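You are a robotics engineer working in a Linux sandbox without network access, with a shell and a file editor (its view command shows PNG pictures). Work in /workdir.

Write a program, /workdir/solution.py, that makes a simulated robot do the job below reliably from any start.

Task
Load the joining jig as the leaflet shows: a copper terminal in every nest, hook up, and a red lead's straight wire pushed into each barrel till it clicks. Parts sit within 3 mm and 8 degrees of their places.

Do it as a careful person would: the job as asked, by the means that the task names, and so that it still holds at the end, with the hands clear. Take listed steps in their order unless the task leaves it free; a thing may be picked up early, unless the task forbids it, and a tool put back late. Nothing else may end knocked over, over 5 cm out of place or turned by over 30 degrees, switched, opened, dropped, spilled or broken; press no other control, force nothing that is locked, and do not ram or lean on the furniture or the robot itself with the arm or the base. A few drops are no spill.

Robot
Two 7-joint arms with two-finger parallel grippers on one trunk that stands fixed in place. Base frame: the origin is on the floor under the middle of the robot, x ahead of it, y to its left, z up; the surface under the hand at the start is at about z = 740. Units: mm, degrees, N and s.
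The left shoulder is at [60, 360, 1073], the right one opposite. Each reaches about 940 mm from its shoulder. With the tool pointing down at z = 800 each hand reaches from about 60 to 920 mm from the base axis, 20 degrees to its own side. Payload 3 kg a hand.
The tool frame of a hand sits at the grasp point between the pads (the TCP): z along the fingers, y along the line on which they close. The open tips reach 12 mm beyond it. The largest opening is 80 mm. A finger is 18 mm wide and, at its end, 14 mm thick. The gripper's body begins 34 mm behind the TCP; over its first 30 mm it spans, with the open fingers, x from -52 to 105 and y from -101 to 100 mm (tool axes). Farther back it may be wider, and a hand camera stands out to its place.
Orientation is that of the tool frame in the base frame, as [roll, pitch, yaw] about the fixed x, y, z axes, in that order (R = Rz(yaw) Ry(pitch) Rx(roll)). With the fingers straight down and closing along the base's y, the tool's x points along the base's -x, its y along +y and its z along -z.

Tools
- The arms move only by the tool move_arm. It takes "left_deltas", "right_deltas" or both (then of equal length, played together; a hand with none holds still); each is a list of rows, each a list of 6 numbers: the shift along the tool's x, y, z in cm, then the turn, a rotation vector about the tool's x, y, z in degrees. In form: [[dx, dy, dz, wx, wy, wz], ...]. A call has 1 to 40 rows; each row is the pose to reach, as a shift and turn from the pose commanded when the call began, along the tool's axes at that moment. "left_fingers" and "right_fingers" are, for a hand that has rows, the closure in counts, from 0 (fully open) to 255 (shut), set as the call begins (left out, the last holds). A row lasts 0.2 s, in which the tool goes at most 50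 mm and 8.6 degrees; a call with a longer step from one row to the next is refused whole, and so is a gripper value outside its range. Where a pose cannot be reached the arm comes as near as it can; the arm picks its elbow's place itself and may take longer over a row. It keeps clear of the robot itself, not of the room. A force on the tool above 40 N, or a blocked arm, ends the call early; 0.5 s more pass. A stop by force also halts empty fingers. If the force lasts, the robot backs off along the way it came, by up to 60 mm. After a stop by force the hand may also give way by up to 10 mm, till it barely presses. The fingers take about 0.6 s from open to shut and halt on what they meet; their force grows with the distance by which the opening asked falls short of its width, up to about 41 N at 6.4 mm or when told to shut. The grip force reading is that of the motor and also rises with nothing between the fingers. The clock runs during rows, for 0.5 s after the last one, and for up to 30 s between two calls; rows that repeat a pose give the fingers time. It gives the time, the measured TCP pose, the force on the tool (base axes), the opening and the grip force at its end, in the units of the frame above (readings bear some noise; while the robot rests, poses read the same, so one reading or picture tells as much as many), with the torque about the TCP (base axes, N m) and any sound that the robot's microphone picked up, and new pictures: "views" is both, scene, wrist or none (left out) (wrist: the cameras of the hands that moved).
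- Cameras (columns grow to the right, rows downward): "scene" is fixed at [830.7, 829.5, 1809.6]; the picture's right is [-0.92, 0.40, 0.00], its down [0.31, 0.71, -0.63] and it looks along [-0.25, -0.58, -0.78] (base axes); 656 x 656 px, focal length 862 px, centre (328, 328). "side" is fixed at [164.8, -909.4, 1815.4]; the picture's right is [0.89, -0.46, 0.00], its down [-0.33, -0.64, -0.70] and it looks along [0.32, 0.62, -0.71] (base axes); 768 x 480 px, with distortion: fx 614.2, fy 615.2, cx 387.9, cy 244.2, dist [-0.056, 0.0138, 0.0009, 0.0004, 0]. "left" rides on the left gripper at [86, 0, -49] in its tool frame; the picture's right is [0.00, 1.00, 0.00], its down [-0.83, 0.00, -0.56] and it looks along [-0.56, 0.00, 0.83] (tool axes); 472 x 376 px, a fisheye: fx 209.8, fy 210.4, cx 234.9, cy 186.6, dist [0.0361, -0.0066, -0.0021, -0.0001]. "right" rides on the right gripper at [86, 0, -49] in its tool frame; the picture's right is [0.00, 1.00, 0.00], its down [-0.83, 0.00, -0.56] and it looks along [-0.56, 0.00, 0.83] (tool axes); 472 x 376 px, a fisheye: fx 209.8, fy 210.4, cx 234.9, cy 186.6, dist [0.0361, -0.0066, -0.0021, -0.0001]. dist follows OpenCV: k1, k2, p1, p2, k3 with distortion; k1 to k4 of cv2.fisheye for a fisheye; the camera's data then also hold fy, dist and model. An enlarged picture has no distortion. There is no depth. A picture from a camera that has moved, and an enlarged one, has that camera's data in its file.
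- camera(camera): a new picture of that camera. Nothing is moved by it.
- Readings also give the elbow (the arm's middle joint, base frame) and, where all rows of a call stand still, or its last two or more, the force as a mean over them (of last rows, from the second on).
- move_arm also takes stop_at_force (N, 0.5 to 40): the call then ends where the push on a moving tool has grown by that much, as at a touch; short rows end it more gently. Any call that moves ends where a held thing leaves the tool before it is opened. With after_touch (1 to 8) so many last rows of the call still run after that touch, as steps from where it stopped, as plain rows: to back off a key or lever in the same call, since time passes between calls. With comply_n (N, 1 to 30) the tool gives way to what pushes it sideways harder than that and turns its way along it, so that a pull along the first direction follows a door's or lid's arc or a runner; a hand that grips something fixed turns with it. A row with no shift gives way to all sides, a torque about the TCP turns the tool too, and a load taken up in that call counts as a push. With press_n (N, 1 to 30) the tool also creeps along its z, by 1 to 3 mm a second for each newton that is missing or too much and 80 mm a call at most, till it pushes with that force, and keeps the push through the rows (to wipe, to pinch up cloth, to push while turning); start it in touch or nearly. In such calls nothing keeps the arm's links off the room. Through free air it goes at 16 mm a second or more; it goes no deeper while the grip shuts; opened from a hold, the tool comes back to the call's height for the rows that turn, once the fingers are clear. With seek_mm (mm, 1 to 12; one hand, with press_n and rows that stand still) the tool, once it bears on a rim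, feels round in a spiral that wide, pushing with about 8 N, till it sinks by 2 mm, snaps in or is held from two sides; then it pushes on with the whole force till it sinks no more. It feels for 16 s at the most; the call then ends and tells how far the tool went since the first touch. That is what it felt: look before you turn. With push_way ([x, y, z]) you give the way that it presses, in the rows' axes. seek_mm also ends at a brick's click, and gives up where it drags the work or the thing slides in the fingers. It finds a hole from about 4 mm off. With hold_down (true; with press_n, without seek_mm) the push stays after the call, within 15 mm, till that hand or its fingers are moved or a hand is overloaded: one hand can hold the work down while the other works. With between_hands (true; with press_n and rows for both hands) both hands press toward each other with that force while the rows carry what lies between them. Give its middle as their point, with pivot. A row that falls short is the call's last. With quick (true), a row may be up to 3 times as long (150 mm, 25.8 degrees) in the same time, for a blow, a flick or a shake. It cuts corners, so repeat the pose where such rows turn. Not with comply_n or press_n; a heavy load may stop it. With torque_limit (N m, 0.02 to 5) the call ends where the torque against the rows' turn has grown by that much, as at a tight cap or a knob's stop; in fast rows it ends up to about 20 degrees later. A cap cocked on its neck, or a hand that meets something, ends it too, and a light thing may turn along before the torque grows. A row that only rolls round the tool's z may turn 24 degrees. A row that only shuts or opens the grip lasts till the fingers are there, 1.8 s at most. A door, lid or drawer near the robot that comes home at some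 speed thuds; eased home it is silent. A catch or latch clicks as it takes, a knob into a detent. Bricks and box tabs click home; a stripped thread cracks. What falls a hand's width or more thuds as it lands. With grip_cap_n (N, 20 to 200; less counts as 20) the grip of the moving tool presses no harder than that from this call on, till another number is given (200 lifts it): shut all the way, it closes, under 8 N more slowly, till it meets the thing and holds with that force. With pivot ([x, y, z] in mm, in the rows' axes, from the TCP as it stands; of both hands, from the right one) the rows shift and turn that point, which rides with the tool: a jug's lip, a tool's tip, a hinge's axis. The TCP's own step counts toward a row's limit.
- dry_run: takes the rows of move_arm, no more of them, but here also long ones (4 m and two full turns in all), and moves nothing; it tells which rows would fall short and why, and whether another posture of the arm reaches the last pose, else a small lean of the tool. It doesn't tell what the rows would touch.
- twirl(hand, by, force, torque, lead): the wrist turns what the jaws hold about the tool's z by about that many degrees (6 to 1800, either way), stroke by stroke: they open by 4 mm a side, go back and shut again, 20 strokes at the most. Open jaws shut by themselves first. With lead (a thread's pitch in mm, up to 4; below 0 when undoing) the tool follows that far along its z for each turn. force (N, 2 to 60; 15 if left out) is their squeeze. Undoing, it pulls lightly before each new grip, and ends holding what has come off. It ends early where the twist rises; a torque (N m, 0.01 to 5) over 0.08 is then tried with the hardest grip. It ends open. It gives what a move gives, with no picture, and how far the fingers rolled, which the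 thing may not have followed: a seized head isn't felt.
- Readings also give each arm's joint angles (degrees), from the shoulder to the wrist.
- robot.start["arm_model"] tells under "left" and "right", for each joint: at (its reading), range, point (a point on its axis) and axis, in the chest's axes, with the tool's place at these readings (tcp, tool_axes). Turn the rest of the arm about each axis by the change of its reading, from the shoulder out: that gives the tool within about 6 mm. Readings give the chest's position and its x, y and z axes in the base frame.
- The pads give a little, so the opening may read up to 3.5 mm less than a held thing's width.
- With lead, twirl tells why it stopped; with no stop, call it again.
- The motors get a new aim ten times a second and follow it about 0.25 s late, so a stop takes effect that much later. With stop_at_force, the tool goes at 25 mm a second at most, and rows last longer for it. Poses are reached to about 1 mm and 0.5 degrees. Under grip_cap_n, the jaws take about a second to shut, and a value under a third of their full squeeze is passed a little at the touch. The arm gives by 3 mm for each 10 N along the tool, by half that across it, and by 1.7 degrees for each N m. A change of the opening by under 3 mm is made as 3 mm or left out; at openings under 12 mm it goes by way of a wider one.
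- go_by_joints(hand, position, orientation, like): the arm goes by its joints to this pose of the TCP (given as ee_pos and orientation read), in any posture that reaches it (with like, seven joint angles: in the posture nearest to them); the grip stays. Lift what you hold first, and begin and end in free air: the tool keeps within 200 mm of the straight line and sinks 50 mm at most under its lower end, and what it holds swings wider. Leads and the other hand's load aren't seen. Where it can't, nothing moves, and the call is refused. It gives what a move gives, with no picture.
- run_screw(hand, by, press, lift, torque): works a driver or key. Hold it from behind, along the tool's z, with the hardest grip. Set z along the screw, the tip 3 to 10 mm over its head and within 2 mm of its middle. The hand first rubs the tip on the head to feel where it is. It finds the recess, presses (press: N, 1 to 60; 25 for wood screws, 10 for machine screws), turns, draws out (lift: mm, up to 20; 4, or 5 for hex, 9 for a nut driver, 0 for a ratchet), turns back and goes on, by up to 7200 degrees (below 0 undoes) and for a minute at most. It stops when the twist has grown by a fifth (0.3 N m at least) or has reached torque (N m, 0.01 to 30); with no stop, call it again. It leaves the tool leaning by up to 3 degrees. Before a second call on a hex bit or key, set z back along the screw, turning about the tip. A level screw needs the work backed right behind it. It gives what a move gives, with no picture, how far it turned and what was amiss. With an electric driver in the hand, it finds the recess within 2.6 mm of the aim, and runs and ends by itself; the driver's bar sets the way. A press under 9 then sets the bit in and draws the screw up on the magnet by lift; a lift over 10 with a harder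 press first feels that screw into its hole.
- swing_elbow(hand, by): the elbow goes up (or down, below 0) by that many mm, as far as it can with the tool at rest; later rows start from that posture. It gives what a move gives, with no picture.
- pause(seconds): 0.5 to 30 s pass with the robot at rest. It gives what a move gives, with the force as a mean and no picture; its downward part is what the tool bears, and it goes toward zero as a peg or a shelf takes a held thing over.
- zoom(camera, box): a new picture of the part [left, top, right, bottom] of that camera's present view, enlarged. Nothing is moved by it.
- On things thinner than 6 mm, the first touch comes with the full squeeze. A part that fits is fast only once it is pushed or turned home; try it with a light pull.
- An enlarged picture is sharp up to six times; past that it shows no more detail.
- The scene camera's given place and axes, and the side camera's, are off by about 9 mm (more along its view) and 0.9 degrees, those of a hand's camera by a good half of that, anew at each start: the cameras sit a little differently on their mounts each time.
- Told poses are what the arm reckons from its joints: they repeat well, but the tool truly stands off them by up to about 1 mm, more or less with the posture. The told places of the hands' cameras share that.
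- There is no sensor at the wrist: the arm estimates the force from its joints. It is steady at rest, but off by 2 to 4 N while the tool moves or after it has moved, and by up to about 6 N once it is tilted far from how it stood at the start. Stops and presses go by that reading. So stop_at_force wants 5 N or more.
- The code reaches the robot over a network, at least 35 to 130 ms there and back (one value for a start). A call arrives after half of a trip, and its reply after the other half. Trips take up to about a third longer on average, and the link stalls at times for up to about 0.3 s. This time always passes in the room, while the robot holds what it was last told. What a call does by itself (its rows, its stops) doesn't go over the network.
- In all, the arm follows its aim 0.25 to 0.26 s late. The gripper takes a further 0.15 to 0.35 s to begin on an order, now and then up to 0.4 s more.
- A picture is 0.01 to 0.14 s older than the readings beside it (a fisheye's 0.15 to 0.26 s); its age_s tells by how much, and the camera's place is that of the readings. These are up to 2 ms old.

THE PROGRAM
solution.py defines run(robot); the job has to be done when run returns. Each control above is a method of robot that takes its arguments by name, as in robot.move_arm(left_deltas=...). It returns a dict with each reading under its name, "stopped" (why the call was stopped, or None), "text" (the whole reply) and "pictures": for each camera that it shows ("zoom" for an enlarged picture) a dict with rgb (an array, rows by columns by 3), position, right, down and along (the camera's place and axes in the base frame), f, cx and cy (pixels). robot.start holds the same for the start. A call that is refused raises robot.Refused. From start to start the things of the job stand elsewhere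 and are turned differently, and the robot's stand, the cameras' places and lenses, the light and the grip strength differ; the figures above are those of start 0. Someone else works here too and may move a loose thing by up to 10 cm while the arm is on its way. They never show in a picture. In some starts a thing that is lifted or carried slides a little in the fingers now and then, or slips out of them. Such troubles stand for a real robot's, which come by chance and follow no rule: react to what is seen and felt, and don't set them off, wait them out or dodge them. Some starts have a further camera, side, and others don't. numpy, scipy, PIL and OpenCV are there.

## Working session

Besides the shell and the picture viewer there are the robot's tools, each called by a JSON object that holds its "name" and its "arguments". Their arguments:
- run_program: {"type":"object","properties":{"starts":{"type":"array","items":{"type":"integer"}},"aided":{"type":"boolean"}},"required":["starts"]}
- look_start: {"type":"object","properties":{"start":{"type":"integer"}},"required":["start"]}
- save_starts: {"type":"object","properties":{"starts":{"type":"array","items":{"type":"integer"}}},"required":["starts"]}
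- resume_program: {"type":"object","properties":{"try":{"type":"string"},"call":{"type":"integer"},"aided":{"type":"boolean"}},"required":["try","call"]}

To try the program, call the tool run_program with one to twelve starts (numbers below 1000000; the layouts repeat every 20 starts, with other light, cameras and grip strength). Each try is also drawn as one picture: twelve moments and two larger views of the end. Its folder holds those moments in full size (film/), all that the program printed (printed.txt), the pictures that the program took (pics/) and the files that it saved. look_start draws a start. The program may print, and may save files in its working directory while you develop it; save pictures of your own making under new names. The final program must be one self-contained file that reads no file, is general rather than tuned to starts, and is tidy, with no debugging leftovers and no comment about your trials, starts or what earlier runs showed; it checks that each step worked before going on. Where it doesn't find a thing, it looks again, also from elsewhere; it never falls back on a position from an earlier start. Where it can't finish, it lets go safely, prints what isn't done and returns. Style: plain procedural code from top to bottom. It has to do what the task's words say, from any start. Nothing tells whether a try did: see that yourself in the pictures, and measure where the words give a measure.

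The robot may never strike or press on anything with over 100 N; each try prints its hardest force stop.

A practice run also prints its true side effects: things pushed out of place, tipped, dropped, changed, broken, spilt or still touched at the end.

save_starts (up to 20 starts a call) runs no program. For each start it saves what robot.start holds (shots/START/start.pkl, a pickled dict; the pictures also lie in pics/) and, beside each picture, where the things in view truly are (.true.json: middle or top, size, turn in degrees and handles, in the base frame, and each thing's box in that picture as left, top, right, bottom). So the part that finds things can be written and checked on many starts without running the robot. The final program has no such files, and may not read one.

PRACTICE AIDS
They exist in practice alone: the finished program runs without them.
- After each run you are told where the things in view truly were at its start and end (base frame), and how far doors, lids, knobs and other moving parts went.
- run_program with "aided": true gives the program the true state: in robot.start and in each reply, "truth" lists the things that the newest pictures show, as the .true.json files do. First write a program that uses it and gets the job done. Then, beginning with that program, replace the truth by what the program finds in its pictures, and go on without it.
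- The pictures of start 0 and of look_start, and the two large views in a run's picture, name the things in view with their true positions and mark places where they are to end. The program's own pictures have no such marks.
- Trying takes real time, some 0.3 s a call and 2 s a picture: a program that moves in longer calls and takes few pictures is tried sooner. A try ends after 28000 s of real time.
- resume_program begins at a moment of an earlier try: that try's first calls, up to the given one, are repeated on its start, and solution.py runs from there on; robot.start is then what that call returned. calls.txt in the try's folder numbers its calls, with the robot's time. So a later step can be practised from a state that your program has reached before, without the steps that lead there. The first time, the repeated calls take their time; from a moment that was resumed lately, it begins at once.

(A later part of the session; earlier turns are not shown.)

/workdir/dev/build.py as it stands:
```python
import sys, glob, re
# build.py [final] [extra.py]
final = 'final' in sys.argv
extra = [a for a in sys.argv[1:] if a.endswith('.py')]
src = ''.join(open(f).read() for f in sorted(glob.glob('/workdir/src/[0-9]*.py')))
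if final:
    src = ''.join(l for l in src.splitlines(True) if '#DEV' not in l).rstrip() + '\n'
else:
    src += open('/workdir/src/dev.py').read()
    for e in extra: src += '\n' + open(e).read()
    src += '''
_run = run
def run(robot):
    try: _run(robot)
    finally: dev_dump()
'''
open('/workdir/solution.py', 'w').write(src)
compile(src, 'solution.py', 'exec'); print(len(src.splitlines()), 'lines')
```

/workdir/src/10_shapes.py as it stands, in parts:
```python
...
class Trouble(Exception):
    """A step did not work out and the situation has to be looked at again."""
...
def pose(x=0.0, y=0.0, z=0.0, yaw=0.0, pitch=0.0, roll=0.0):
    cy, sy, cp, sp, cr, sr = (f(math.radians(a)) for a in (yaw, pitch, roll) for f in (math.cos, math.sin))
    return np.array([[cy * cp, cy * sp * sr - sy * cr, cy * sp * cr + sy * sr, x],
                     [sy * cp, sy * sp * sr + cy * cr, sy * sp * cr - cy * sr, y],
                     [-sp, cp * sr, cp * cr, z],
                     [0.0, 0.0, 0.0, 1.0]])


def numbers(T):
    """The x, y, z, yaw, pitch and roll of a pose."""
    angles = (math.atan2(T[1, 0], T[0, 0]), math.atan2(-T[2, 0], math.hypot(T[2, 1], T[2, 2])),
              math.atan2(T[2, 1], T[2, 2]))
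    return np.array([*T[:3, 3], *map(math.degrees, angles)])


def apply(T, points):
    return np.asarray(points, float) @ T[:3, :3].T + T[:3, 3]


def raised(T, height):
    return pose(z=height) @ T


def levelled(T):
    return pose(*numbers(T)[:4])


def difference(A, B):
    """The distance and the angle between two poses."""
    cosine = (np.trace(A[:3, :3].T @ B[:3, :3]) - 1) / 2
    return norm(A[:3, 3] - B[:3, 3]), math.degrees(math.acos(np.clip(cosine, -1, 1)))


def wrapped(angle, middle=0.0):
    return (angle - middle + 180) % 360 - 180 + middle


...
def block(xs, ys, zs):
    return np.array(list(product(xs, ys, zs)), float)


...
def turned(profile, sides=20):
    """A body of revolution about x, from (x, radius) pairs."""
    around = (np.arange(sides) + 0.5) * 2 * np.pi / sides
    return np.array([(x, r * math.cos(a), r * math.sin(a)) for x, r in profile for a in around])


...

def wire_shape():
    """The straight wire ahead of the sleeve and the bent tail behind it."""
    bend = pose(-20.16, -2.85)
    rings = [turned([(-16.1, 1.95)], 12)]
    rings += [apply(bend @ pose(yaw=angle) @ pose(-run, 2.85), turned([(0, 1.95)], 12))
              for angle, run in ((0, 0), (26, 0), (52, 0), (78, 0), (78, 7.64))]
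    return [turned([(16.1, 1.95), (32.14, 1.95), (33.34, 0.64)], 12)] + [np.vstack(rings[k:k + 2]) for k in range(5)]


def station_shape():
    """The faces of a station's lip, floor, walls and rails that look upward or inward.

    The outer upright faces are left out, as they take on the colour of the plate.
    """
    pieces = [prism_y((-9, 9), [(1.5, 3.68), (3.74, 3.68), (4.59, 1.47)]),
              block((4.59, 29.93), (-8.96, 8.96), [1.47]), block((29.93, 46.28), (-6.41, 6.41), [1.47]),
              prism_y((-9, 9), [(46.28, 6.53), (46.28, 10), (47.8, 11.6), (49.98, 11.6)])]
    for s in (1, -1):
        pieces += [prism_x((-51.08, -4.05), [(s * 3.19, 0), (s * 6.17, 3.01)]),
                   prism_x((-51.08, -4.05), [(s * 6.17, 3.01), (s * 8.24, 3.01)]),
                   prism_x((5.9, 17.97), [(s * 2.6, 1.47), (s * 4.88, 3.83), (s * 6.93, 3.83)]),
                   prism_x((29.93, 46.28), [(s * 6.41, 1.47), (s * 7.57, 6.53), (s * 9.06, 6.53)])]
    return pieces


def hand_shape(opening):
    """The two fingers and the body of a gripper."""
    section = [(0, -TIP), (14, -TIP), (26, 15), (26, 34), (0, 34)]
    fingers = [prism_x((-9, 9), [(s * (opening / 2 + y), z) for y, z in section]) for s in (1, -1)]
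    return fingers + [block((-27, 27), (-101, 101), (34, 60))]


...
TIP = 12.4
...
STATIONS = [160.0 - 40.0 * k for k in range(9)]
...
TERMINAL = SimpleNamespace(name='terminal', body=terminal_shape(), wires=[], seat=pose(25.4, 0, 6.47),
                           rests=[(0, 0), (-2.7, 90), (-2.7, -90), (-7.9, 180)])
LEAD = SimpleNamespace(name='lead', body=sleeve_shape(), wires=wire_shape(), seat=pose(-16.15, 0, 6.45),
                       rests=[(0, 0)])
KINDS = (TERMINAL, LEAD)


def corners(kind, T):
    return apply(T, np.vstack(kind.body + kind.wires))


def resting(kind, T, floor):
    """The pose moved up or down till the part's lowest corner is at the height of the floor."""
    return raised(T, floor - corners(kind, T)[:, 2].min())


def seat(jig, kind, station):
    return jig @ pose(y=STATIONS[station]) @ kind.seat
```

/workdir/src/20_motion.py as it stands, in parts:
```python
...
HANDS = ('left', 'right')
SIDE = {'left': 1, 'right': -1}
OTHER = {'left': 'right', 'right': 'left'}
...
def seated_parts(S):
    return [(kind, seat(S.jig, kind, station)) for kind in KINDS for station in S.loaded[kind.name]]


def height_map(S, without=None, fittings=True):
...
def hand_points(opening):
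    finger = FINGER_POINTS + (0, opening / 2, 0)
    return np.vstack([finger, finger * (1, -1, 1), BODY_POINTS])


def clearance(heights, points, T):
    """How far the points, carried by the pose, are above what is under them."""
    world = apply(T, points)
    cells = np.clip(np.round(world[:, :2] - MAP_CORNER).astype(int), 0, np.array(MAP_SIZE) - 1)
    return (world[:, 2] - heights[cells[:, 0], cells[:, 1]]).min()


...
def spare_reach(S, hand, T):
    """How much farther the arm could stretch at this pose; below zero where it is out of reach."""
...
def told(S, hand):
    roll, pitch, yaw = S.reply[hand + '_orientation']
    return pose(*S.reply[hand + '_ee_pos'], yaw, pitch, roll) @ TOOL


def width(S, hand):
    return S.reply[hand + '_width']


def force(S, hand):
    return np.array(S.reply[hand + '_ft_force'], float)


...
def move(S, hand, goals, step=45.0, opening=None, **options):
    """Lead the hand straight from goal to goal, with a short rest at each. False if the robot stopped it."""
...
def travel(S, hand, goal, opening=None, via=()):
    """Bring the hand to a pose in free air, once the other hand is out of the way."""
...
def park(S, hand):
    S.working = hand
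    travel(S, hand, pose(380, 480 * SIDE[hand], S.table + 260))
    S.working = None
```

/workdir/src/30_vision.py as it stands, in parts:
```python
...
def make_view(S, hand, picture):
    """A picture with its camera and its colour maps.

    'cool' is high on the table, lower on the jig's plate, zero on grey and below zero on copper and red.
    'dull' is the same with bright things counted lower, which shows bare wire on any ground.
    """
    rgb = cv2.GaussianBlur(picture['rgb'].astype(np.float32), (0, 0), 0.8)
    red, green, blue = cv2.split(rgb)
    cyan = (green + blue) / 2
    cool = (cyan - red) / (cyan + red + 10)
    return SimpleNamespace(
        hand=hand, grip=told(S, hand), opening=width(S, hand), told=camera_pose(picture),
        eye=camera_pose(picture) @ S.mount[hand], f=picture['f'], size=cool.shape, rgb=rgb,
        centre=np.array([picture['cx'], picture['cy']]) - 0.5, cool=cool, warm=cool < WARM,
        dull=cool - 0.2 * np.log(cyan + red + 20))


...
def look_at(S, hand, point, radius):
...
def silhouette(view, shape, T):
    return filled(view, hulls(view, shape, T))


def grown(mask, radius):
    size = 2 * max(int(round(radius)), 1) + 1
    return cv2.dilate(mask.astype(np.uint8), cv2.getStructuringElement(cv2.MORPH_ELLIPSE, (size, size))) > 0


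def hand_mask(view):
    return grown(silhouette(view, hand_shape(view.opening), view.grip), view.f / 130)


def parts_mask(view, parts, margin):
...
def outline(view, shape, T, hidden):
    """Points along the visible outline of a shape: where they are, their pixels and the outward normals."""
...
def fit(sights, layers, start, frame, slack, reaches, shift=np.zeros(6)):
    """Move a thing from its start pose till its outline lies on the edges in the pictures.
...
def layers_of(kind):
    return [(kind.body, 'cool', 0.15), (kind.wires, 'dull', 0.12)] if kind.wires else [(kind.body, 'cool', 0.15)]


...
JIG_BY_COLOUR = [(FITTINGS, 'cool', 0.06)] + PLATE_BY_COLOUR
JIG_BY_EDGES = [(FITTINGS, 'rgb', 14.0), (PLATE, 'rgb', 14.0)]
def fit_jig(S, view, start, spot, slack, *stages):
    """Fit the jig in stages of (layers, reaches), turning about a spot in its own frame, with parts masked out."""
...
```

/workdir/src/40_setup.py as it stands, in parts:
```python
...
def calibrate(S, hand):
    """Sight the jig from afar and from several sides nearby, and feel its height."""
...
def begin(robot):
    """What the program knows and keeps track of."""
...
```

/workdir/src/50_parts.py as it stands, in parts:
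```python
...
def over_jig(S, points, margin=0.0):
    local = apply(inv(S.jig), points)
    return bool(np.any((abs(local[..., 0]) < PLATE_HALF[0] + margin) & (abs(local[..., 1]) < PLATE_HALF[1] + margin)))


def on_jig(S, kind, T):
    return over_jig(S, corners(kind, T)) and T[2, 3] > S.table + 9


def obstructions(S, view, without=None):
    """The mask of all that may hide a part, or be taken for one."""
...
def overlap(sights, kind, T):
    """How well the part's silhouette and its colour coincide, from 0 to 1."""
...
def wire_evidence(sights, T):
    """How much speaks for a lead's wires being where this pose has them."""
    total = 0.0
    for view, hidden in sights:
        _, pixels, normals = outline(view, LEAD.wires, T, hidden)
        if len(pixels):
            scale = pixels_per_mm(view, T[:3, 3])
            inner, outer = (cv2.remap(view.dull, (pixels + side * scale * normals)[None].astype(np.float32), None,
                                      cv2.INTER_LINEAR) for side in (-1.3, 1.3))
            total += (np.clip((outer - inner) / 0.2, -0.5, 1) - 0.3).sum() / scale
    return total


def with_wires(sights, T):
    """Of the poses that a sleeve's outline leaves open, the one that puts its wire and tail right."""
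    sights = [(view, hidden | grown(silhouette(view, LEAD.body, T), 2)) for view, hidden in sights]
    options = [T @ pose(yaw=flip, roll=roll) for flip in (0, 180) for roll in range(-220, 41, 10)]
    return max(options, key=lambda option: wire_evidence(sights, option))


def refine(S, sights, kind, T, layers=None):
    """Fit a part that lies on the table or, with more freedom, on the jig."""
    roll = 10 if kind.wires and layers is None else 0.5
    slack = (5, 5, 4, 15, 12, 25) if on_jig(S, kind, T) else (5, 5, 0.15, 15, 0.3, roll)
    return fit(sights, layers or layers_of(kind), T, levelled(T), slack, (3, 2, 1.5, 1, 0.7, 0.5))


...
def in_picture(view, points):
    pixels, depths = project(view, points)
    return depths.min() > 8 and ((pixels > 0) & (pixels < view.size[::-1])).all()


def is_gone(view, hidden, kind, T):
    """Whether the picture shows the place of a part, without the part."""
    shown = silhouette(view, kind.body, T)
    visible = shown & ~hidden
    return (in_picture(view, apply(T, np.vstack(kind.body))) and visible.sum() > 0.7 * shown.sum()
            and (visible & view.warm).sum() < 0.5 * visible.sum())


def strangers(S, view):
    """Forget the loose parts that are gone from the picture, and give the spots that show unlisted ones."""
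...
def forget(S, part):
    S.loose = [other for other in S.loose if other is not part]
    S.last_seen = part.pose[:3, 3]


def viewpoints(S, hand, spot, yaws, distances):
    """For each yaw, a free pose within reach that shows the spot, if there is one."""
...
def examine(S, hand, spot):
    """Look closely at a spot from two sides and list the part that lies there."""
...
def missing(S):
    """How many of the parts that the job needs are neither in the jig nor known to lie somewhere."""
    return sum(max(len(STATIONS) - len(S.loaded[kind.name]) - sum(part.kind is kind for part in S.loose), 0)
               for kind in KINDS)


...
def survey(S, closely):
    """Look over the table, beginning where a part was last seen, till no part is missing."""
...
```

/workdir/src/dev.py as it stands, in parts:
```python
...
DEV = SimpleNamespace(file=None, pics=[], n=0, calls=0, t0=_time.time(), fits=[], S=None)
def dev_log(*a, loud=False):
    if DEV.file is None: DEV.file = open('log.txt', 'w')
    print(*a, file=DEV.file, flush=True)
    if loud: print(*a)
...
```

View /workdir/v/a.png

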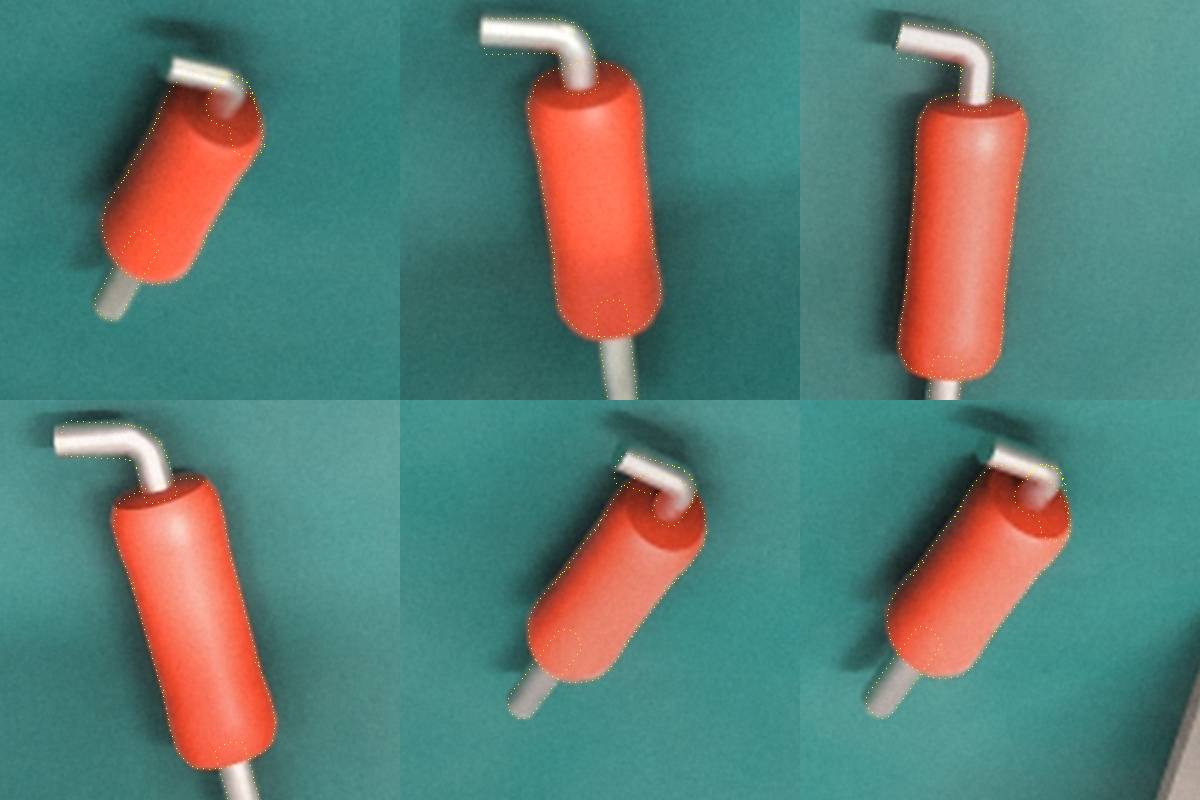

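```bash
cd /workdir && python3 - <<'EOF'
p='src/10_shapes.py'; s=open(p).read()
old=s[s.index('def wire_shape():'):s.index('def station_shape')]
new='''def wire_shape(radius):
    """The straight wire ahead of the sleeve and the bent tail behind it."""
    bend = pose(-20.16, -2.85)
    rings = [turned([(-16.1, radius)], 12)]
    rings += [apply(bend @ pose(yaw=angle) @ pose(-run, 2.85), turned([(0, radius)], 12))
              for angle, run in ((0, 0), (26, 0), (52, 0), (78, 0), (78, 7.64))]
    straight = turned([(16.1, radius), (32.14, radius), (33.34, 0.64)], 12)
    return [straight] + [np.vstack(rings[k:k + 2]) for k in range(5)]


'''
s=s.replace(old,new)
s=s.replace("wires=wire_shape(), seat=pose(-16.15, 0, 6.45),","wires=wire_shape(1.95), seat=pose(-16.15, 0, 6.45),")
s=s.replace('''KINDS = (TERMINAL, LEAD)
''','''KINDS = (TERMINAL, LEAD)

# The shiny wire mirrors the ground with its lower side, so only a band along its top shows.
WIRE_GLINT = [piece + (0, 0, 0.65) for piece in wire_shape(1.55)]
''')
open(p,'w').write(s)
p='src/30_vision.py'; s=open(p).read()
s=s.replace("(kind.wires, 'dull', 0.12)]","(WIRE_GLINT, 'dull', 0.12)]")
s=s.replace("dull=cool - 0.2","dull=abs(cool) - 0.2")
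s=s.replace("'dull' is the same with bright things counted lower, which shows bare wire on any ground.","'dull' is lowest on what is bright and grey, which shows bare wire on any ground.")
open(p,'w').write(s)
p='src/50_parts.py'; s=open(p).read()
s=s.replace("outline(view, LEAD.wires, T, hidden)","outline(view, WIRE_GLINT, T, hidden)")
s=s.replace("key=lambda option: wire_evidence(sights, option))","key=lambda option: wire_evidence(sights, option) + 2 * (abs(numbers(option)[5]) < 5))")
s=s.replace("(visible & view.warm).sum() < 0.5 * visible.sum())","(visible & grown(view.warm, 1)).sum() < 0.45 * visible.sum())")
open(p,'w').write(s)
EOF
cat > src/60_plan.py <<'EOF'

# ---------------------------------------------------------------- planning grasps and moves

# A hold is the point of a part that comes between the pads, how far the fingertips reach past it,
# and how high their lowest corner stays above the part's underside.
SEATING_HOLD = {'terminal': ((10.1, 0, 4.5), 2.5, 6.3), 'lead': ((0, 0, 0), 2.5, 3.9)}
CROSS_HOLDS = {'terminal': [((10.1, 0, 2), 3, 2.3), ((-12, 0, 0), 2.3, 2.3)],
               'lead': [((0, 0, 0), 3, 2.3), ((-8, 0, 0), 3, 2.3)]}
END_HOLD = {'terminal': ((0, 0, 1), 3.5, 2.3), 'lead': ((3.8, 0, 0), 3.5, 2.3)}
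LENGTH = {'terminal': 40.8, 'lead': 59.5}
ROLL_TOLERANCE = 5.5
HOVER = 30.0


def grasp_of(kind, hold, turn=0, pitch=0, roll=0, gap=6.0):
    """A way of taking a part: the hand turned from its heading, leaning, and open by a gap on each side."""
    endwise = abs(turn) == 90
    askew = 0 if endwise else abs(wrapped(2 * turn)) / 2
    span = LENGTH[kind.name] if endwise else 12.5 / math.cos(math.radians(askew)) + 18 * math.tan(math.radians(askew))
    effort = 0.4 * askew + 0.15 * abs(pitch) + 0.6 * abs(roll) + (6 - gap) + 3 * (abs(turn) > 90) + 14 * endwise
    return SimpleNamespace(point=hold[0], depth=hold[1], low=hold[2], turn=turn, pitch=pitch, roll=roll,
                           endwise=endwise, opening=span + 2 * gap, effort=effort)


def seating_grasps(kind):
    return [grasp_of(kind, SEATING_HOLD[kind.name], 0, pitch, 0, gap) for pitch, gap in product((0, -10), (6, 3))]


def relay_grasps(kind):
    ways = list(product(CROSS_HOLDS[kind.name], (0, 180, 18, -18, 162, -162, 35, -35, 145, -145)))
    ways += product([END_HOLD[kind.name]], (90, -90))
    return [grasp_of(kind, hold, turn, pitch, roll, gap)
            for (hold, turn), pitch, roll, gap in product(ways, (0, -10, -17, -22, 12, 24, 36), (0, 7, -7), (6, 3))]


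def grasp_pose(kind, T, grasp):
    """The pose of the hand for this grasp of a part that lies at T."""
    hand = pose(*apply(T, grasp.point), numbers(T)[3] + grasp.turn, grasp.pitch, grasp.roll)
    hand = hand @ pose(-4.5 * np.clip(grasp.pitch / 25, -1, 1), 0, TIP - grasp.depth)
    tips = apply(hand, block((-9, 9), (-grasp.opening / 2 - 14, grasp.opening / 2 + 14), [-TIP]))
    underside = apply(T, np.vstack(kind.body))[:, 2].min()
    return raised(hand, max(underside + grasp.low - tips[:, 2].min(), 0))


def bites(kind, T, grasp, hand):
    """Whether the pads reach far enough past the hold to keep the part."""
    return apply(inv(hand) @ T, grasp.point)[2] > -TIP + 0.7


def in_hand(T, grasp, hand):
    """The part's pose in the hand once the pads have squared and centred it."""
    values = numbers(inv(hand) @ T @ pose(*grasp.point))
    values[1], values[3] = 0, 90 * round(values[3] / 90)
    return pose(*values) @ inv(pose(*grasp.point))


def is_free(S, hand, T, opening, heights, spare=3.0):
    return (min(spare_reach(S, hand, T), spare_reach(S, hand, raised(T, HOVER))) > spare
            and clearance(heights, hand_points(opening), T) > 0.4)


def take_pose(S, hand, part, grasp, heights):
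    """Where the hand can take the part with this grasp, a little higher if the jig is in the way; or None."""
    lowest = grasp_pose(part.kind, part.pose, grasp)
    for lift in (0, 1, 2, 3, 4) if on_jig(S, part.kind, part.pose) else (0,):
        T = raised(lowest, lift)
        if bites(part.kind, part.pose, grasp, T) and is_free(S, hand, T, grasp.opening, heights):
            return T
    return None


def roll_of(kind, T):
    """The roll that has to be undone; a lead's tail can only come round over the top."""
    return wrapped(numbers(T)[5], -90 if kind is LEAD else 0)


def is_ready(S, part):
    """Whether the part lies on the table as it has to lie in the jig."""
    return abs(roll_of(part.kind, part.pose)) < ROLL_TOLERANCE and not on_jig(S, part.kind, part.pose)


def can_seat(S, hand, kind, station, held, heights):
    T = seat(S.jig_for[hand], kind, station) @ inv(held)
    return is_free(S, hand, T, 21, heights) and is_free(S, hand, T @ pose(-19 * (kind is LEAD)), 13, heights)


def seating_hands(S, kind, station):
    """The hands that can put a part of this kind into the station."""
    heights, lying = height_map(S, fittings=False), pose()
    grips = [in_hand(lying, grasp, grasp_pose(kind, lying, grasp)) for grasp in seating_grasps(kind)]
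    return [hand for hand in HANDS if any(can_seat(S, hand, kind, station, held, heights) for held in grips)]


def plan_seating(S, kind, station, hands):
    """The best way of taking a part straight to the station, or None."""
    options = []
    for part in [part for part in S.loose if part.kind is kind and is_ready(S, part)]:
        heights = height_map(S, part)
        bare = height_map(S, part, fittings=False)
        for hand, grasp in product(hands, seating_grasps(kind)):
            T = take_pose(S, hand, part, grasp, heights)
            if T is not None and can_seat(S, hand, kind, station, in_hand(part.pose, grasp, T), bare):
                # Parts that only this hand can reach go first.
                cost = (grasp.effort + 8 * part.tries + 2 * (hand != S.working)
                        - 0.01 * norm(part.pose[:3, 3] - S.shoulder[OTHER[hand]]))
                options.append((cost, SimpleNamespace(hand=hand, part=part, grasp=grasp, station=station)))
    return min(options, key=lambda option: option[0])[1] if options else None


def levelling(kind, T, grasp):
    """The pitch and roll at which the hand sets a part down most nearly upright, and the roll that is left."""
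    pitch, roll = numbers(T)[4], roll_of(kind, T)
    if grasp.endwise:
        sign = np.sign(grasp.turn)
        lean = np.clip(grasp.pitch + sign * roll, -21, 38)
        return lean, grasp.roll, roll - sign * (lean - grasp.pitch)
    sign = 1 if abs(grasp.turn) < 90 else -1
    tilt = np.clip(grasp.roll - sign * roll, -7, 7) if abs(roll) < 25 else grasp.roll
    return np.clip(grasp.pitch - sign * pitch, -22, 38), tilt, roll + sign * (tilt - grasp.roll)


def find_spot(S, hand, kind, held, lean, tilt, opening, receivers, y, heights):
    """The pose of the hand that sets the held part down on the clear table before the jig, near y; or None."""
    spots = sorted(product((-125, -165, -205), range(-280, 281, 20)),
                   key=lambda spot: abs(spot[1] - y) - spot[0])
    next_grasp = seating_grasps(kind)[0]
    fingertips = block((-9, 9), (-opening / 2 - 14, opening / 2 + 14), [-TIP])
    for heading in (0, 30, -30, 60, -60, 100, -100):
        T = pose(0, 0, 0, 0, lean, tilt)
        T = pose(yaw=numbers(S.jig)[3] + heading - numbers(T @ held)[3]) @ T
        height = max(S.table + 0.3 - corners(kind, T @ held)[:, 2].min(), S.table + 1.8 - apply(T, fingertips)[:, 2].min())
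        for spot in spots:
            place = apply(S.jig, (*spot, 0))
            goal = pose(*(place - (T @ held)[:3, 3])[:2], height) @ T
            lying = resting(kind, levelled(goal @ held), S.table)
            if (all(norm((other - place)[:2]) > 70 for other in [p.pose[:3, 3] for p in S.loose] + S.unknown)
                    and is_free(S, hand, goal, opening, heights, 15)
                    and any(is_free(S, other, grasp_pose(kind, lying, next_grasp), 25, heights, 15) for other in receivers)):
                return goal
    return None


def plan_relay(S, parts, receivers, y):
    """The best way of bringing one of the parts to a clear spot, upright or more nearly so; or None."""
    options = []
    for part in parts:
        for grasp in relay_grasps(part.kind):
            lean, tilt, left = levelling(part.kind, part.pose, grasp)
            cost = grasp.effort + 8 * part.tries + (25 + 0.6 * abs(left)) * (abs(left) > 3) + 0.2 * abs(tilt)
            options += [(cost + 2 * (hand != S.working), hand, part, grasp, lean, tilt) for hand in HANDS]
    maps = {id(part): height_map(S, part) for part in parts}
    for _, hand, part, grasp, lean, tilt in sorted(options, key=lambda option: option[0]):
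        T = take_pose(S, hand, part, grasp, maps[id(part)])
        if T is None:
            continue
        others = SimpleNamespace(**{**vars(S), 'loose': [other for other in S.loose if other is not part]})
        held = in_hand(part.pose, grasp, T)
        if find_spot(others, hand, part.kind, held, lean, tilt, grasp.opening, receivers, y, maps[id(part)]) is not None:
            return SimpleNamespace(hand=hand, part=part, grasp=grasp, station=None, lean=lean, tilt=tilt,
                                   receivers=receivers, y=y)
    return None


def plan_step(S, kind, station):
    """What to do next for the station: clear the jig, seat a part, or bring one within reach."""
    strays = [part for part in S.loose if on_jig(S, part.kind, part.pose) and part.tries < 6]
    plan = strays and plan_relay(S, strays, HANDS, apply(inv(S.jig), strays[0].pose[:3, 3])[1])
    if plan:
        return plan
    hands = seating_hands(S, kind, station)
    parts = [part for part in S.loose if part.kind is kind]
    return hands and (plan_seating(S, kind, station, hands) or plan_relay(S, parts, hands, STATIONS[station]))

EOF
cat > src/70_job.py <<'EOF'

# ---------------------------------------------------------------- taking and setting down

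RELEASE_OPENING = 21.0
LEAD_RUN = 18.0
ATTEMPTS = 16


def sweep(S, hand, view):
    """Examine whatever the picture shows that was not known. True if there was anything."""
    spots = [spot for spot in strangers(S, view) if in_picture(view, spot + block((-8, 8), (-8, 8), [0]))]
    for spot in spots:
        examine(S, hand, spot)
    return bool(spots)


def sight_part(S, hand, part, grasp):
    """From above the grasp, measure the part anew. False if things are not as they were."""
    view = look_at(S, hand, part.pose[:3, 3], 50)
    if sweep(S, hand, view) or not any(other is part for other in S.loose):
        return False
    sights = [(view, obstructions(S, view, part))]
    found = refine(S, sights, part.kind, part.pose)
    match = overlap(sights, part.kind, found.pose)
    dev_log('sight_part', part.kind.name, found.shift.round(2), 'roll', numbers(found.pose)[5].round(1), round(found.support, 2), round(match, 2))  #DEV
    if found.support < 0.6 or match < 0.65:
        forget(S, part)
        return False
    part.pose = found.pose
    return True


def take(S, plan):
    """Pick the planned part up. False if the plan has to be made anew."""
    hand, part, grasp = plan.hand, plan.part, plan.grasp
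    part.tries += 1
    goal = take_pose(S, hand, part, grasp, height_map(S, part))
    travel(S, hand, raised(goal, HOVER), opening=grasp.opening)
    if not sight_part(S, hand, part, grasp):
        return False
    goal = take_pose(S, hand, part, grasp, height_map(S, part))
    if goal is None or (plan.station is not None and not is_ready(S, part)):
        return False
    move(S, hand, [raised(goal, 17)])
    if not move(S, hand, [goal], step=6, stop_at_force=9) or told(S, hand)[2, 3] - goal[2, 3] > 1.5:
        forget(S, part)
        raise Trouble(f'the fingers met something beside a {part.kind.name}')
    move(S, hand, [], opening=0)
    forget(S, part)
    expected = LENGTH[part.kind.name] if grasp.endwise else 12.0
    if abs(width(S, hand) - expected) > 4.5:
        raise Trouble(f'the fingers did not close on a {part.kind.name}')
    S.held = SimpleNamespace(kind=part.kind, pose=in_hand(part.pose, grasp, told(S, hand)), width=width(S, hand),
                             opening=grasp.opening, tries=part.tries)
    return True


def held_shift(S, view):
    """Measure the part in the fingers; gives how far it is from where it was thought to be, in mm and degrees."""
    kind, hand = S.held.kind, view.grip
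    hidden = silhouette(view, hand_shape(view.opening), hand) | parts_mask(view, seated_parts(S), 1)
    found = fit([(view, hidden)], layers_of(kind), hand @ S.held.pose, hand @ pose(z=-TIP + 3),
                (3, 0.3, 0.6, 1, 5, 2), (3, 2, 1.5, 1, 0.7, 0.5))
    dev_log('held', kind.name, found.shift.round(2), round(found.support, 2))  #DEV
    if found.support < 0.4:
        return math.inf, math.inf
    shift = difference(found.pose, hand @ S.held.pose)
    S.held.pose = inv(hand) @ found.pose
    return shift


def let_go(S, hand, opening):
    held, S.held = S.held, None
    S.last_seen = (told(S, hand) @ held.pose)[:3, 3]
    move(S, hand, [], opening=opening)
    move(S, hand, [raised(S.aim[hand], HOVER)], step=12)


def set_down(S, hand, lean, tilt, receivers, y):
    """Lay the held part on a clear spot of the table, and list it there."""
    kind, tries = S.held.kind, S.held.tries
    for _ in range(4):
        goal = find_spot(S, hand, kind, S.held.pose, lean, tilt, S.held.opening, receivers, y, height_map(S))
        if goal is None:
            break
        spot = (goal @ S.held.pose)[:3, 3]
        travel(S, hand, raised(goal, HOVER + 8))
        view = look_at(S, hand, spot + (0, 0, 15), 55)
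        held_shift(S, view)
        blocked = [other for other in strangers(S, view) if norm(other - spot) < 55]
        S.unknown += blocked
        if blocked:
            continue
        goal = raised(goal, max(S.table + 0.3 - corners(kind, goal @ S.held.pose)[:, 2].min(), 0))
        move(S, hand, [raised(goal, 10)])
        move(S, hand, [goal], step=5, stop_at_force=7)
        lying = told(S, hand) @ S.held.pose
        let_go(S, hand, S.held.opening)
        part = SimpleNamespace(kind=kind, pose=resting(kind, pose(*numbers(lying)[:4]), S.table), tries=tries)
        S.loose.append(part)
        if abs(numbers(lying)[5]) > 12:
            forget(S, part)
            examine(S, hand, lying[:3, 3])
        else:
            sight_part(S, hand, part, None)
        return
    raise Trouble(f'no clear spot was found for a {kind.name}')


# ---------------------------------------------------------------- loading a station

def arrive(S, hand, station, back):
    """Bring the held part over its station and measure both. Gives the hand's pose that seats it, and the jig's."""
    kind, jig = S.held.kind, S.jig_for[hand]
    hover = raised(seat(jig, kind, station) @ pose(-back) @ inv(S.held.pose), 17)
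    before = pose(*(jig[:3, 0] * (-95 - apply(inv(jig), hover[:3, 3])[0]))) @ hover
    travel(S, hand, hover, via=[before])
    view = look_at(S, hand, apply(jig, (-5 - back / 2, STATIONS[station], 5)), 58)
    distance, angle = held_shift(S, view)
    if distance > 1.2 or angle > 3.5:
        raise Trouble(f'the {kind.name} has moved in the fingers')
    if any(abs(apply(inv(jig), spot)[1] - STATIONS[station]) < 45 and over_jig(S, spot) for spot in strangers(S, view)):
        raise Trouble(f'something lies in the way at station {station + 1}')
    jig = local_jig(S, view, station)
    return seat(jig, kind, station) @ inv(S.held.pose), jig


def local_jig(S, view, station):
    """The jig's pose as the arm reckons it in its present posture."""
    found = fit_jig(S, view, S.jig_for[view.hand], (0, STATIONS[station], 0), (1, 1, 0.7, 0.3, 0.1, 0.1),
                    (JIG_BY_COLOUR, (2, 1.2)), (JIG_BY_EDGES, (0.7, 0.5, 0.4)))
    dev_log('local_jig', station, found.shift.round(2), round(found.support, 2))  #DEV
    if found.support < 0.45:
        raise Trouble(f'station {station + 1} could not be made out')
    return found.pose


def sits_right(S, view, jig, kind, station):
    """Whether the picture shows a part of this kind properly seated in the station."""
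    place = seat(jig, kind, station)
    others = [(other, seat(jig, other, k)) for other in KINDS for k in S.loaded[other.name]
              if other is not kind or k != station]
    sights = [(view, hand_mask(view) | parts_mask(view, others, 0.5))]
    found = fit(sights, layers_of(kind), place, place, (3, 1.5, 0.5, 5, 4, 6), (2.5, 1.5, 1, 0.7, 0.5))
    match = overlap(sights, kind, found.pose)
    distance, angle = difference(found.pose, place)
    dev_log('sits', kind.name, station, found.shift.round(2), round(found.support, 2), round(match, 2))  #DEV
    return found.support > 0.5 and match > 0.6 and distance < 1.5 and angle < (7.5 if kind is LEAD else 4)


def confirm(S, hand, kind, station):
    """Look at a part that has just been let go, and list it as loaded if it sits right."""
    S.loaded[kind.name].add(station)
    view = look_at(S, hand, seat(S.jig_for[hand], kind, station)[:3, 3], 55)
    if not sits_right(S, view, local_jig(S, view, station), kind, station):
        raise Trouble(f'the {kind.name} does not sit right in station {station + 1}')


def place_terminal(S, hand, station):
    goal, _ = arrive(S, hand, station, 0)
    move(S, hand, [raised(goal, 8)], step=10)
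    if not move(S, hand, [raised(goal, 0.2)], step=3, stop_at_force=9) or told(S, hand)[2, 3] - goal[2, 3] > 1.3:
        raise Trouble(f'the terminal did not go down into nest {station + 1}')
    let_go(S, hand, RELEASE_OPENING)
    confirm(S, hand, TERMINAL, station)


def push_home(S, hand, home, way):
    """Push in small steps past the pose at which the lead is home, till it clicks. Ends with the push eased."""
    idle = force(S, hand) @ way
    for beyond in np.arange(1.5, 14, 1.5):
        if S.clicked:
            break
        move(S, hand, [pose(*(beyond * way)) @ home], step=1.5)
        advance = (told(S, hand) - home)[:3, 3] @ way
        dev_log('push', beyond, round(advance, 2), round(idle - force(S, hand) @ way, 1), S.clicked)  #DEV
        if advance > 1.5 or idle - force(S, hand) @ way > 31:
            break
    ahead = (S.aim[hand] - told(S, hand))[:3, 3] @ way
    move(S, hand, [pose(*(-(ahead - 0.3) * way)) @ S.aim[hand]], step=3)


def insert_lead(S, hand, station):
    home, jig = arrive(S, hand, station, LEAD_RUN)
    way = jig[:3, 0]
    start = pose(*(-LEAD_RUN * way)) @ raised(home, 0.1)
    move(S, hand, [raised(start, 7)], step=10)
    if not move(S, hand, [start], step=3, stop_at_force=9) or told(S, hand)[2, 3] - start[2, 3] > 1.3:
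        raise Trouble(f'the lead did not go down between the rails of station {station + 1}')
    S.clicked = False
    if move(S, hand, [pose(*(-3 * way)) @ raised(home, 0.1)], step=3, stop_at_force=14):
        push_home(S, hand, raised(home, 0.1), way)
    if not S.clicked:
        move(S, hand, [start], step=5, stop_at_force=25)
        raise Trouble(f'the lead did not click into barrel {station + 1}')
    let_go(S, hand, RELEASE_OPENING)
    confirm(S, hand, LEAD, station)


def inspect(S, stations):
    """Look at the stations from the side, and strike out the parts that do not sit right."""
    for station in stations:
        kinds = [kind for kind in KINDS if station in S.loaded[kind.name]]
        for hand in sorted(HANDS, key=lambda hand: hand != S.working) if kinds else ():
            spot = apply(S.jig_for[hand], (0, STATIONS[station], 5))
            T = next(viewpoints(S, hand, spot, [-35 * SIDE[hand]], [185]), None)
            if T is not None:
                travel(S, hand, T, opening=80)
                view = look_at(S, hand, spot, 62)
                jig = local_jig(S, view, station)
                for kind in kinds:
                    if not sits_right(S, view, jig, kind, station):
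                        S.loaded[kind.name].remove(station)
                        S.last_seen = spot
                break


def recover(S, station):
    """After a step that failed: empty the hand, and see again what is where."""
    hand = S.working
    if hand is not None:
        S.aim[hand] = told(S, hand)
        if S.held is None:
            move(S, hand, [], opening=max(width(S, hand) + 9, RELEASE_OPENING))
        if S.aim[hand][2, 3] < S.table + 70:
            move(S, hand, [raised(S.aim[hand], HOVER)], step=12)
    if S.held:
        set_down(S, hand, *np.round(numbers(S.aim[hand])[4:]), HANDS, STATIONS[station])
    if S.last_seen is not None and over_jig(S, S.last_seen, 60):
        y = apply(inv(S.jig), S.last_seen)[1]
        inspect(S, [k for k, other in enumerate(STATIONS) if abs(other - y) < 70])


def load(S, kind, station):
    """Get one part into one station, by as many steps as it takes."""
    troubled = False
    for _ in range(ATTEMPTS):
        try:
            if troubled:
                recover(S, station)
            troubled = False
            if station in S.loaded[kind.name] or (kind is LEAD and station not in S.loaded[TERMINAL.name]):
                return
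            if missing(S) > S.lost:
                survey(S, closely=True)
            plan = plan_step(S, kind, station)
            if not plan:
                return
            dev_log('PLAN', kind.name, station, plan.hand, numbers(plan.part.pose).round(0), 'direct' if plan.station is not None else 'relay', {k: v for k, v in vars(plan.grasp).items() if k in ('point', 'turn', 'pitch', 'roll', 'opening')})  #DEV
            if not take(S, plan):
                continue
            if plan.station is None:
                set_down(S, plan.hand, plan.lean, plan.tilt, plan.receivers, plan.y)
            elif kind is TERMINAL:
                place_terminal(S, plan.hand, station)
            else:
                insert_lead(S, plan.hand, station)
        except Trouble as trouble:
            dev_log('TROUBLE', kind.name, station, trouble, loud=True)  #DEV
            troubled = True


def run(robot):
    S = begin(robot)
    try:
        park(S, 'right')
        for hand in HANDS:
            calibrate(S, hand)
        survey(S, closely=False)
        others = range(1, len(STATIONS))
        order = [(TERMINAL, 0), (LEAD, 0), *product([TERMINAL], others), *product([LEAD], others)]
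        for _ in range(3):
            for kind, station in order:
                load(S, kind, station)
            inspect(S, reversed(range(len(STATIONS))))
            if all(station in S.loaded[kind.name] for kind, station in order):
                break
        park(S, S.working)
    except Trouble as trouble:
        print(f'Stopped: {trouble}.')
    for kind in KINDS:
        empty = [station + 1 for station in range(len(STATIONS)) if station not in S.loaded[kind.name]]
        print(f'Not done: no {kind.name} seated in stations {empty}.' if empty else f'Every {kind.name} is seated.')

EOF
python3 dev/build.py && python3 -c "import solution"
```

```text
1459 lines
```

{"name": "run_program", "arguments": {"starts": [0]}}

```text
start 0: the program ran to its end; ended at 6533 s after 5043 calls; force stops 0; side effects: none; picture: runs/011_start0/film.png
truly, at the start (base frame, mm): large copper terminal middle [430.0, 199.0, 747.0], turned -109.0 degrees; large copper terminal middle [498.0, 250.0, 747.0], turned -108.0 degrees; large copper terminal middle [534.0, 368.0, 747.0], turned -46.0 degrees; large copper terminal middle [572.0, 225.0, 747.0], turned -101.0 degrees; large copper terminal middle [539.0, 304.0, 747.0], turned -111.0 degrees; large copper terminal middle [649.0, 262.0, 747.0], turned -61.0 degrees; large copper terminal middle [787.0, 226.0, 747.0], turned -117.0 degrees; large copper terminal middle [780.0, 310.0, 747.0], turned -59.0 degrees; large copper terminal middle [686.0, 324.0, 747.0], turned -113.0 degrees; thick red lead middle [520.0, -284.0, 746.0], turned -94.0 degrees; thick red lead middle [517.0, -334.0, 746.0], turned -107.0 degrees; thick red lead middle [499.0, -412.0, 746.0], turned -88.0 degrees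; thick red lead middle [693.0, -213.0, 746.0], turned -96.0 degrees; thick red lead middle [597.0, -277.0, 746.0], turned -137.0 degrees; thick red lead middle [599.0, -420.0, 746.0], turned -127.0 degrees; thick red lead middle [672.0, -276.0, 746.0], turned -70.0 degrees
truly, at the end (base frame, mm): large copper terminal middle [604.0, -140.0, 759.0], turned -90.0 degrees; large copper terminal middle [604.0, -60.0, 759.0], turned -90.0 degrees; large copper terminal middle [604.0, 100.0, 759.0], turned -91.0 degrees; large copper terminal middle [396.0, -279.0, 746.0], turned 17.0 degrees; large copper terminal middle [604.0, 20.0, 759.0], turned -90.0 degrees; large copper terminal middle [604.0, 60.0, 759.0], turned -91.0 degrees; large copper terminal middle [604.0, -180.0, 759.0], turned -90.0 degrees; large copper terminal middle [604.0, 140.0, 759.0], turned -90.0 degrees; large copper terminal middle [604.0, -100.0, 759.0], turned -90.0 degrees; thick red lead middle [565.0, -142.0, 757.0], turned -90.0 degrees; thick red lead middle [565.0, -62.0, 757.0], turned -90.0 degrees; thick red lead middle [565.0, 138.0, 757.0], turned -90.0 degrees; thick red lead middle [565.0, 98.0, 757.0], turned -91.0 degrees; thick red lead middle [565.0, -102.0, 757.0], turned -91.0 degrees; thick red lead middle [358.0, -269.0, 749.0], turned -18.0 degrees; thick red lead middle [565.0, -182.0, 757.0], turned -90.0 degrees
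t arm did not reach its goal
TROUBLE terminal 5 the left arm did not reach its goal
TROUBLE terminal 5 the left arm did not reach its goal
TROUBLE terminal 5 the left arm did not reach its goal
TROUBLE terminal 5 the left arm did not reach its goal
TROUBLE terminal 5 the left arm did not reach its goal
TROUBLE terminal 5 the left arm did not reach its goal
TROUBLE terminal 5 the left arm did not reach its goal
TROUBLE terminal 5 the left arm did not reach its goal
TROUBLE terminal 5 the left arm did not reach its goal
TROUBLE terminal 7 the left arm did not reach its goal
TROUBLE terminal 7 the left arm did not reach its goal
TROUBLE terminal 7 the left arm did not reach its goal
TROUBLE terminal 7 the left arm did not reach its goal
TROUBLE terminal 7 the left arm did not reach its goal
TROUBLE terminal 7 the left arm did not reach its goal
TROUBLE terminal 7 the left arm did not reach its goal
TROUBLE terminal 7 the left arm did not reach its goal
TROUBLE terminal 7 the left arm did not reach its goal
TROUBLE terminal 7 the left arm did not reach its goal
TROUBLE terminal 7 the left arm did not reach its goal
TROUBLE terminal 7 the left arm did not reach its goal
TROUBLE terminal 7 the left arm did not reach its goal
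TROUBLE terminal 7 the left arm did not reach its goal
TROUBLE terminal 7 the left arm did not reach its goal
TROUBLE terminal 7 the left arm did not reach its goal
TROUBLE terminal 8 the left arm did not reach its goal
TROUBLE terminal 8 the left arm did not reach its goal
TROUBLE terminal 8 the left arm did not reach its goal
TROUBLE terminal 8 the left arm did not reach its goal
TROUBLE terminal 8 the left arm did not reach its goal
TROUBLE terminal 8 the left arm did not reach its goal
TROUBLE terminal 8 the left arm did not reach its goal
TROUBLE terminal 8 the left arm did not reach its goal
TROUBLE terminal 8 the left arm did not reach its goal
TROUBLE terminal 8 the left arm did not reach its goal
TROUBLE terminal 8 the left arm did not reach its goal
TROUBLE terminal 8 the left arm did not reach its goal
TROUBLE terminal 8 the left arm did not reach its goal
TROUBLE terminal 8 the left arm did not reach its goal
TROUBLE terminal 8 the left arm did not reach its goal
TROUBLE terminal 8 the left arm did not reach its goal
Stopped: the left arm did not reach its goal.
Not done: no terminal seated in stations [1, 3, 4, 5, 6, 8, 9].
Not done: no lead seated in stations [3, 9].
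real time 4410 cpu 165 calls 5043 pictures 1714 clock 6533.4
```

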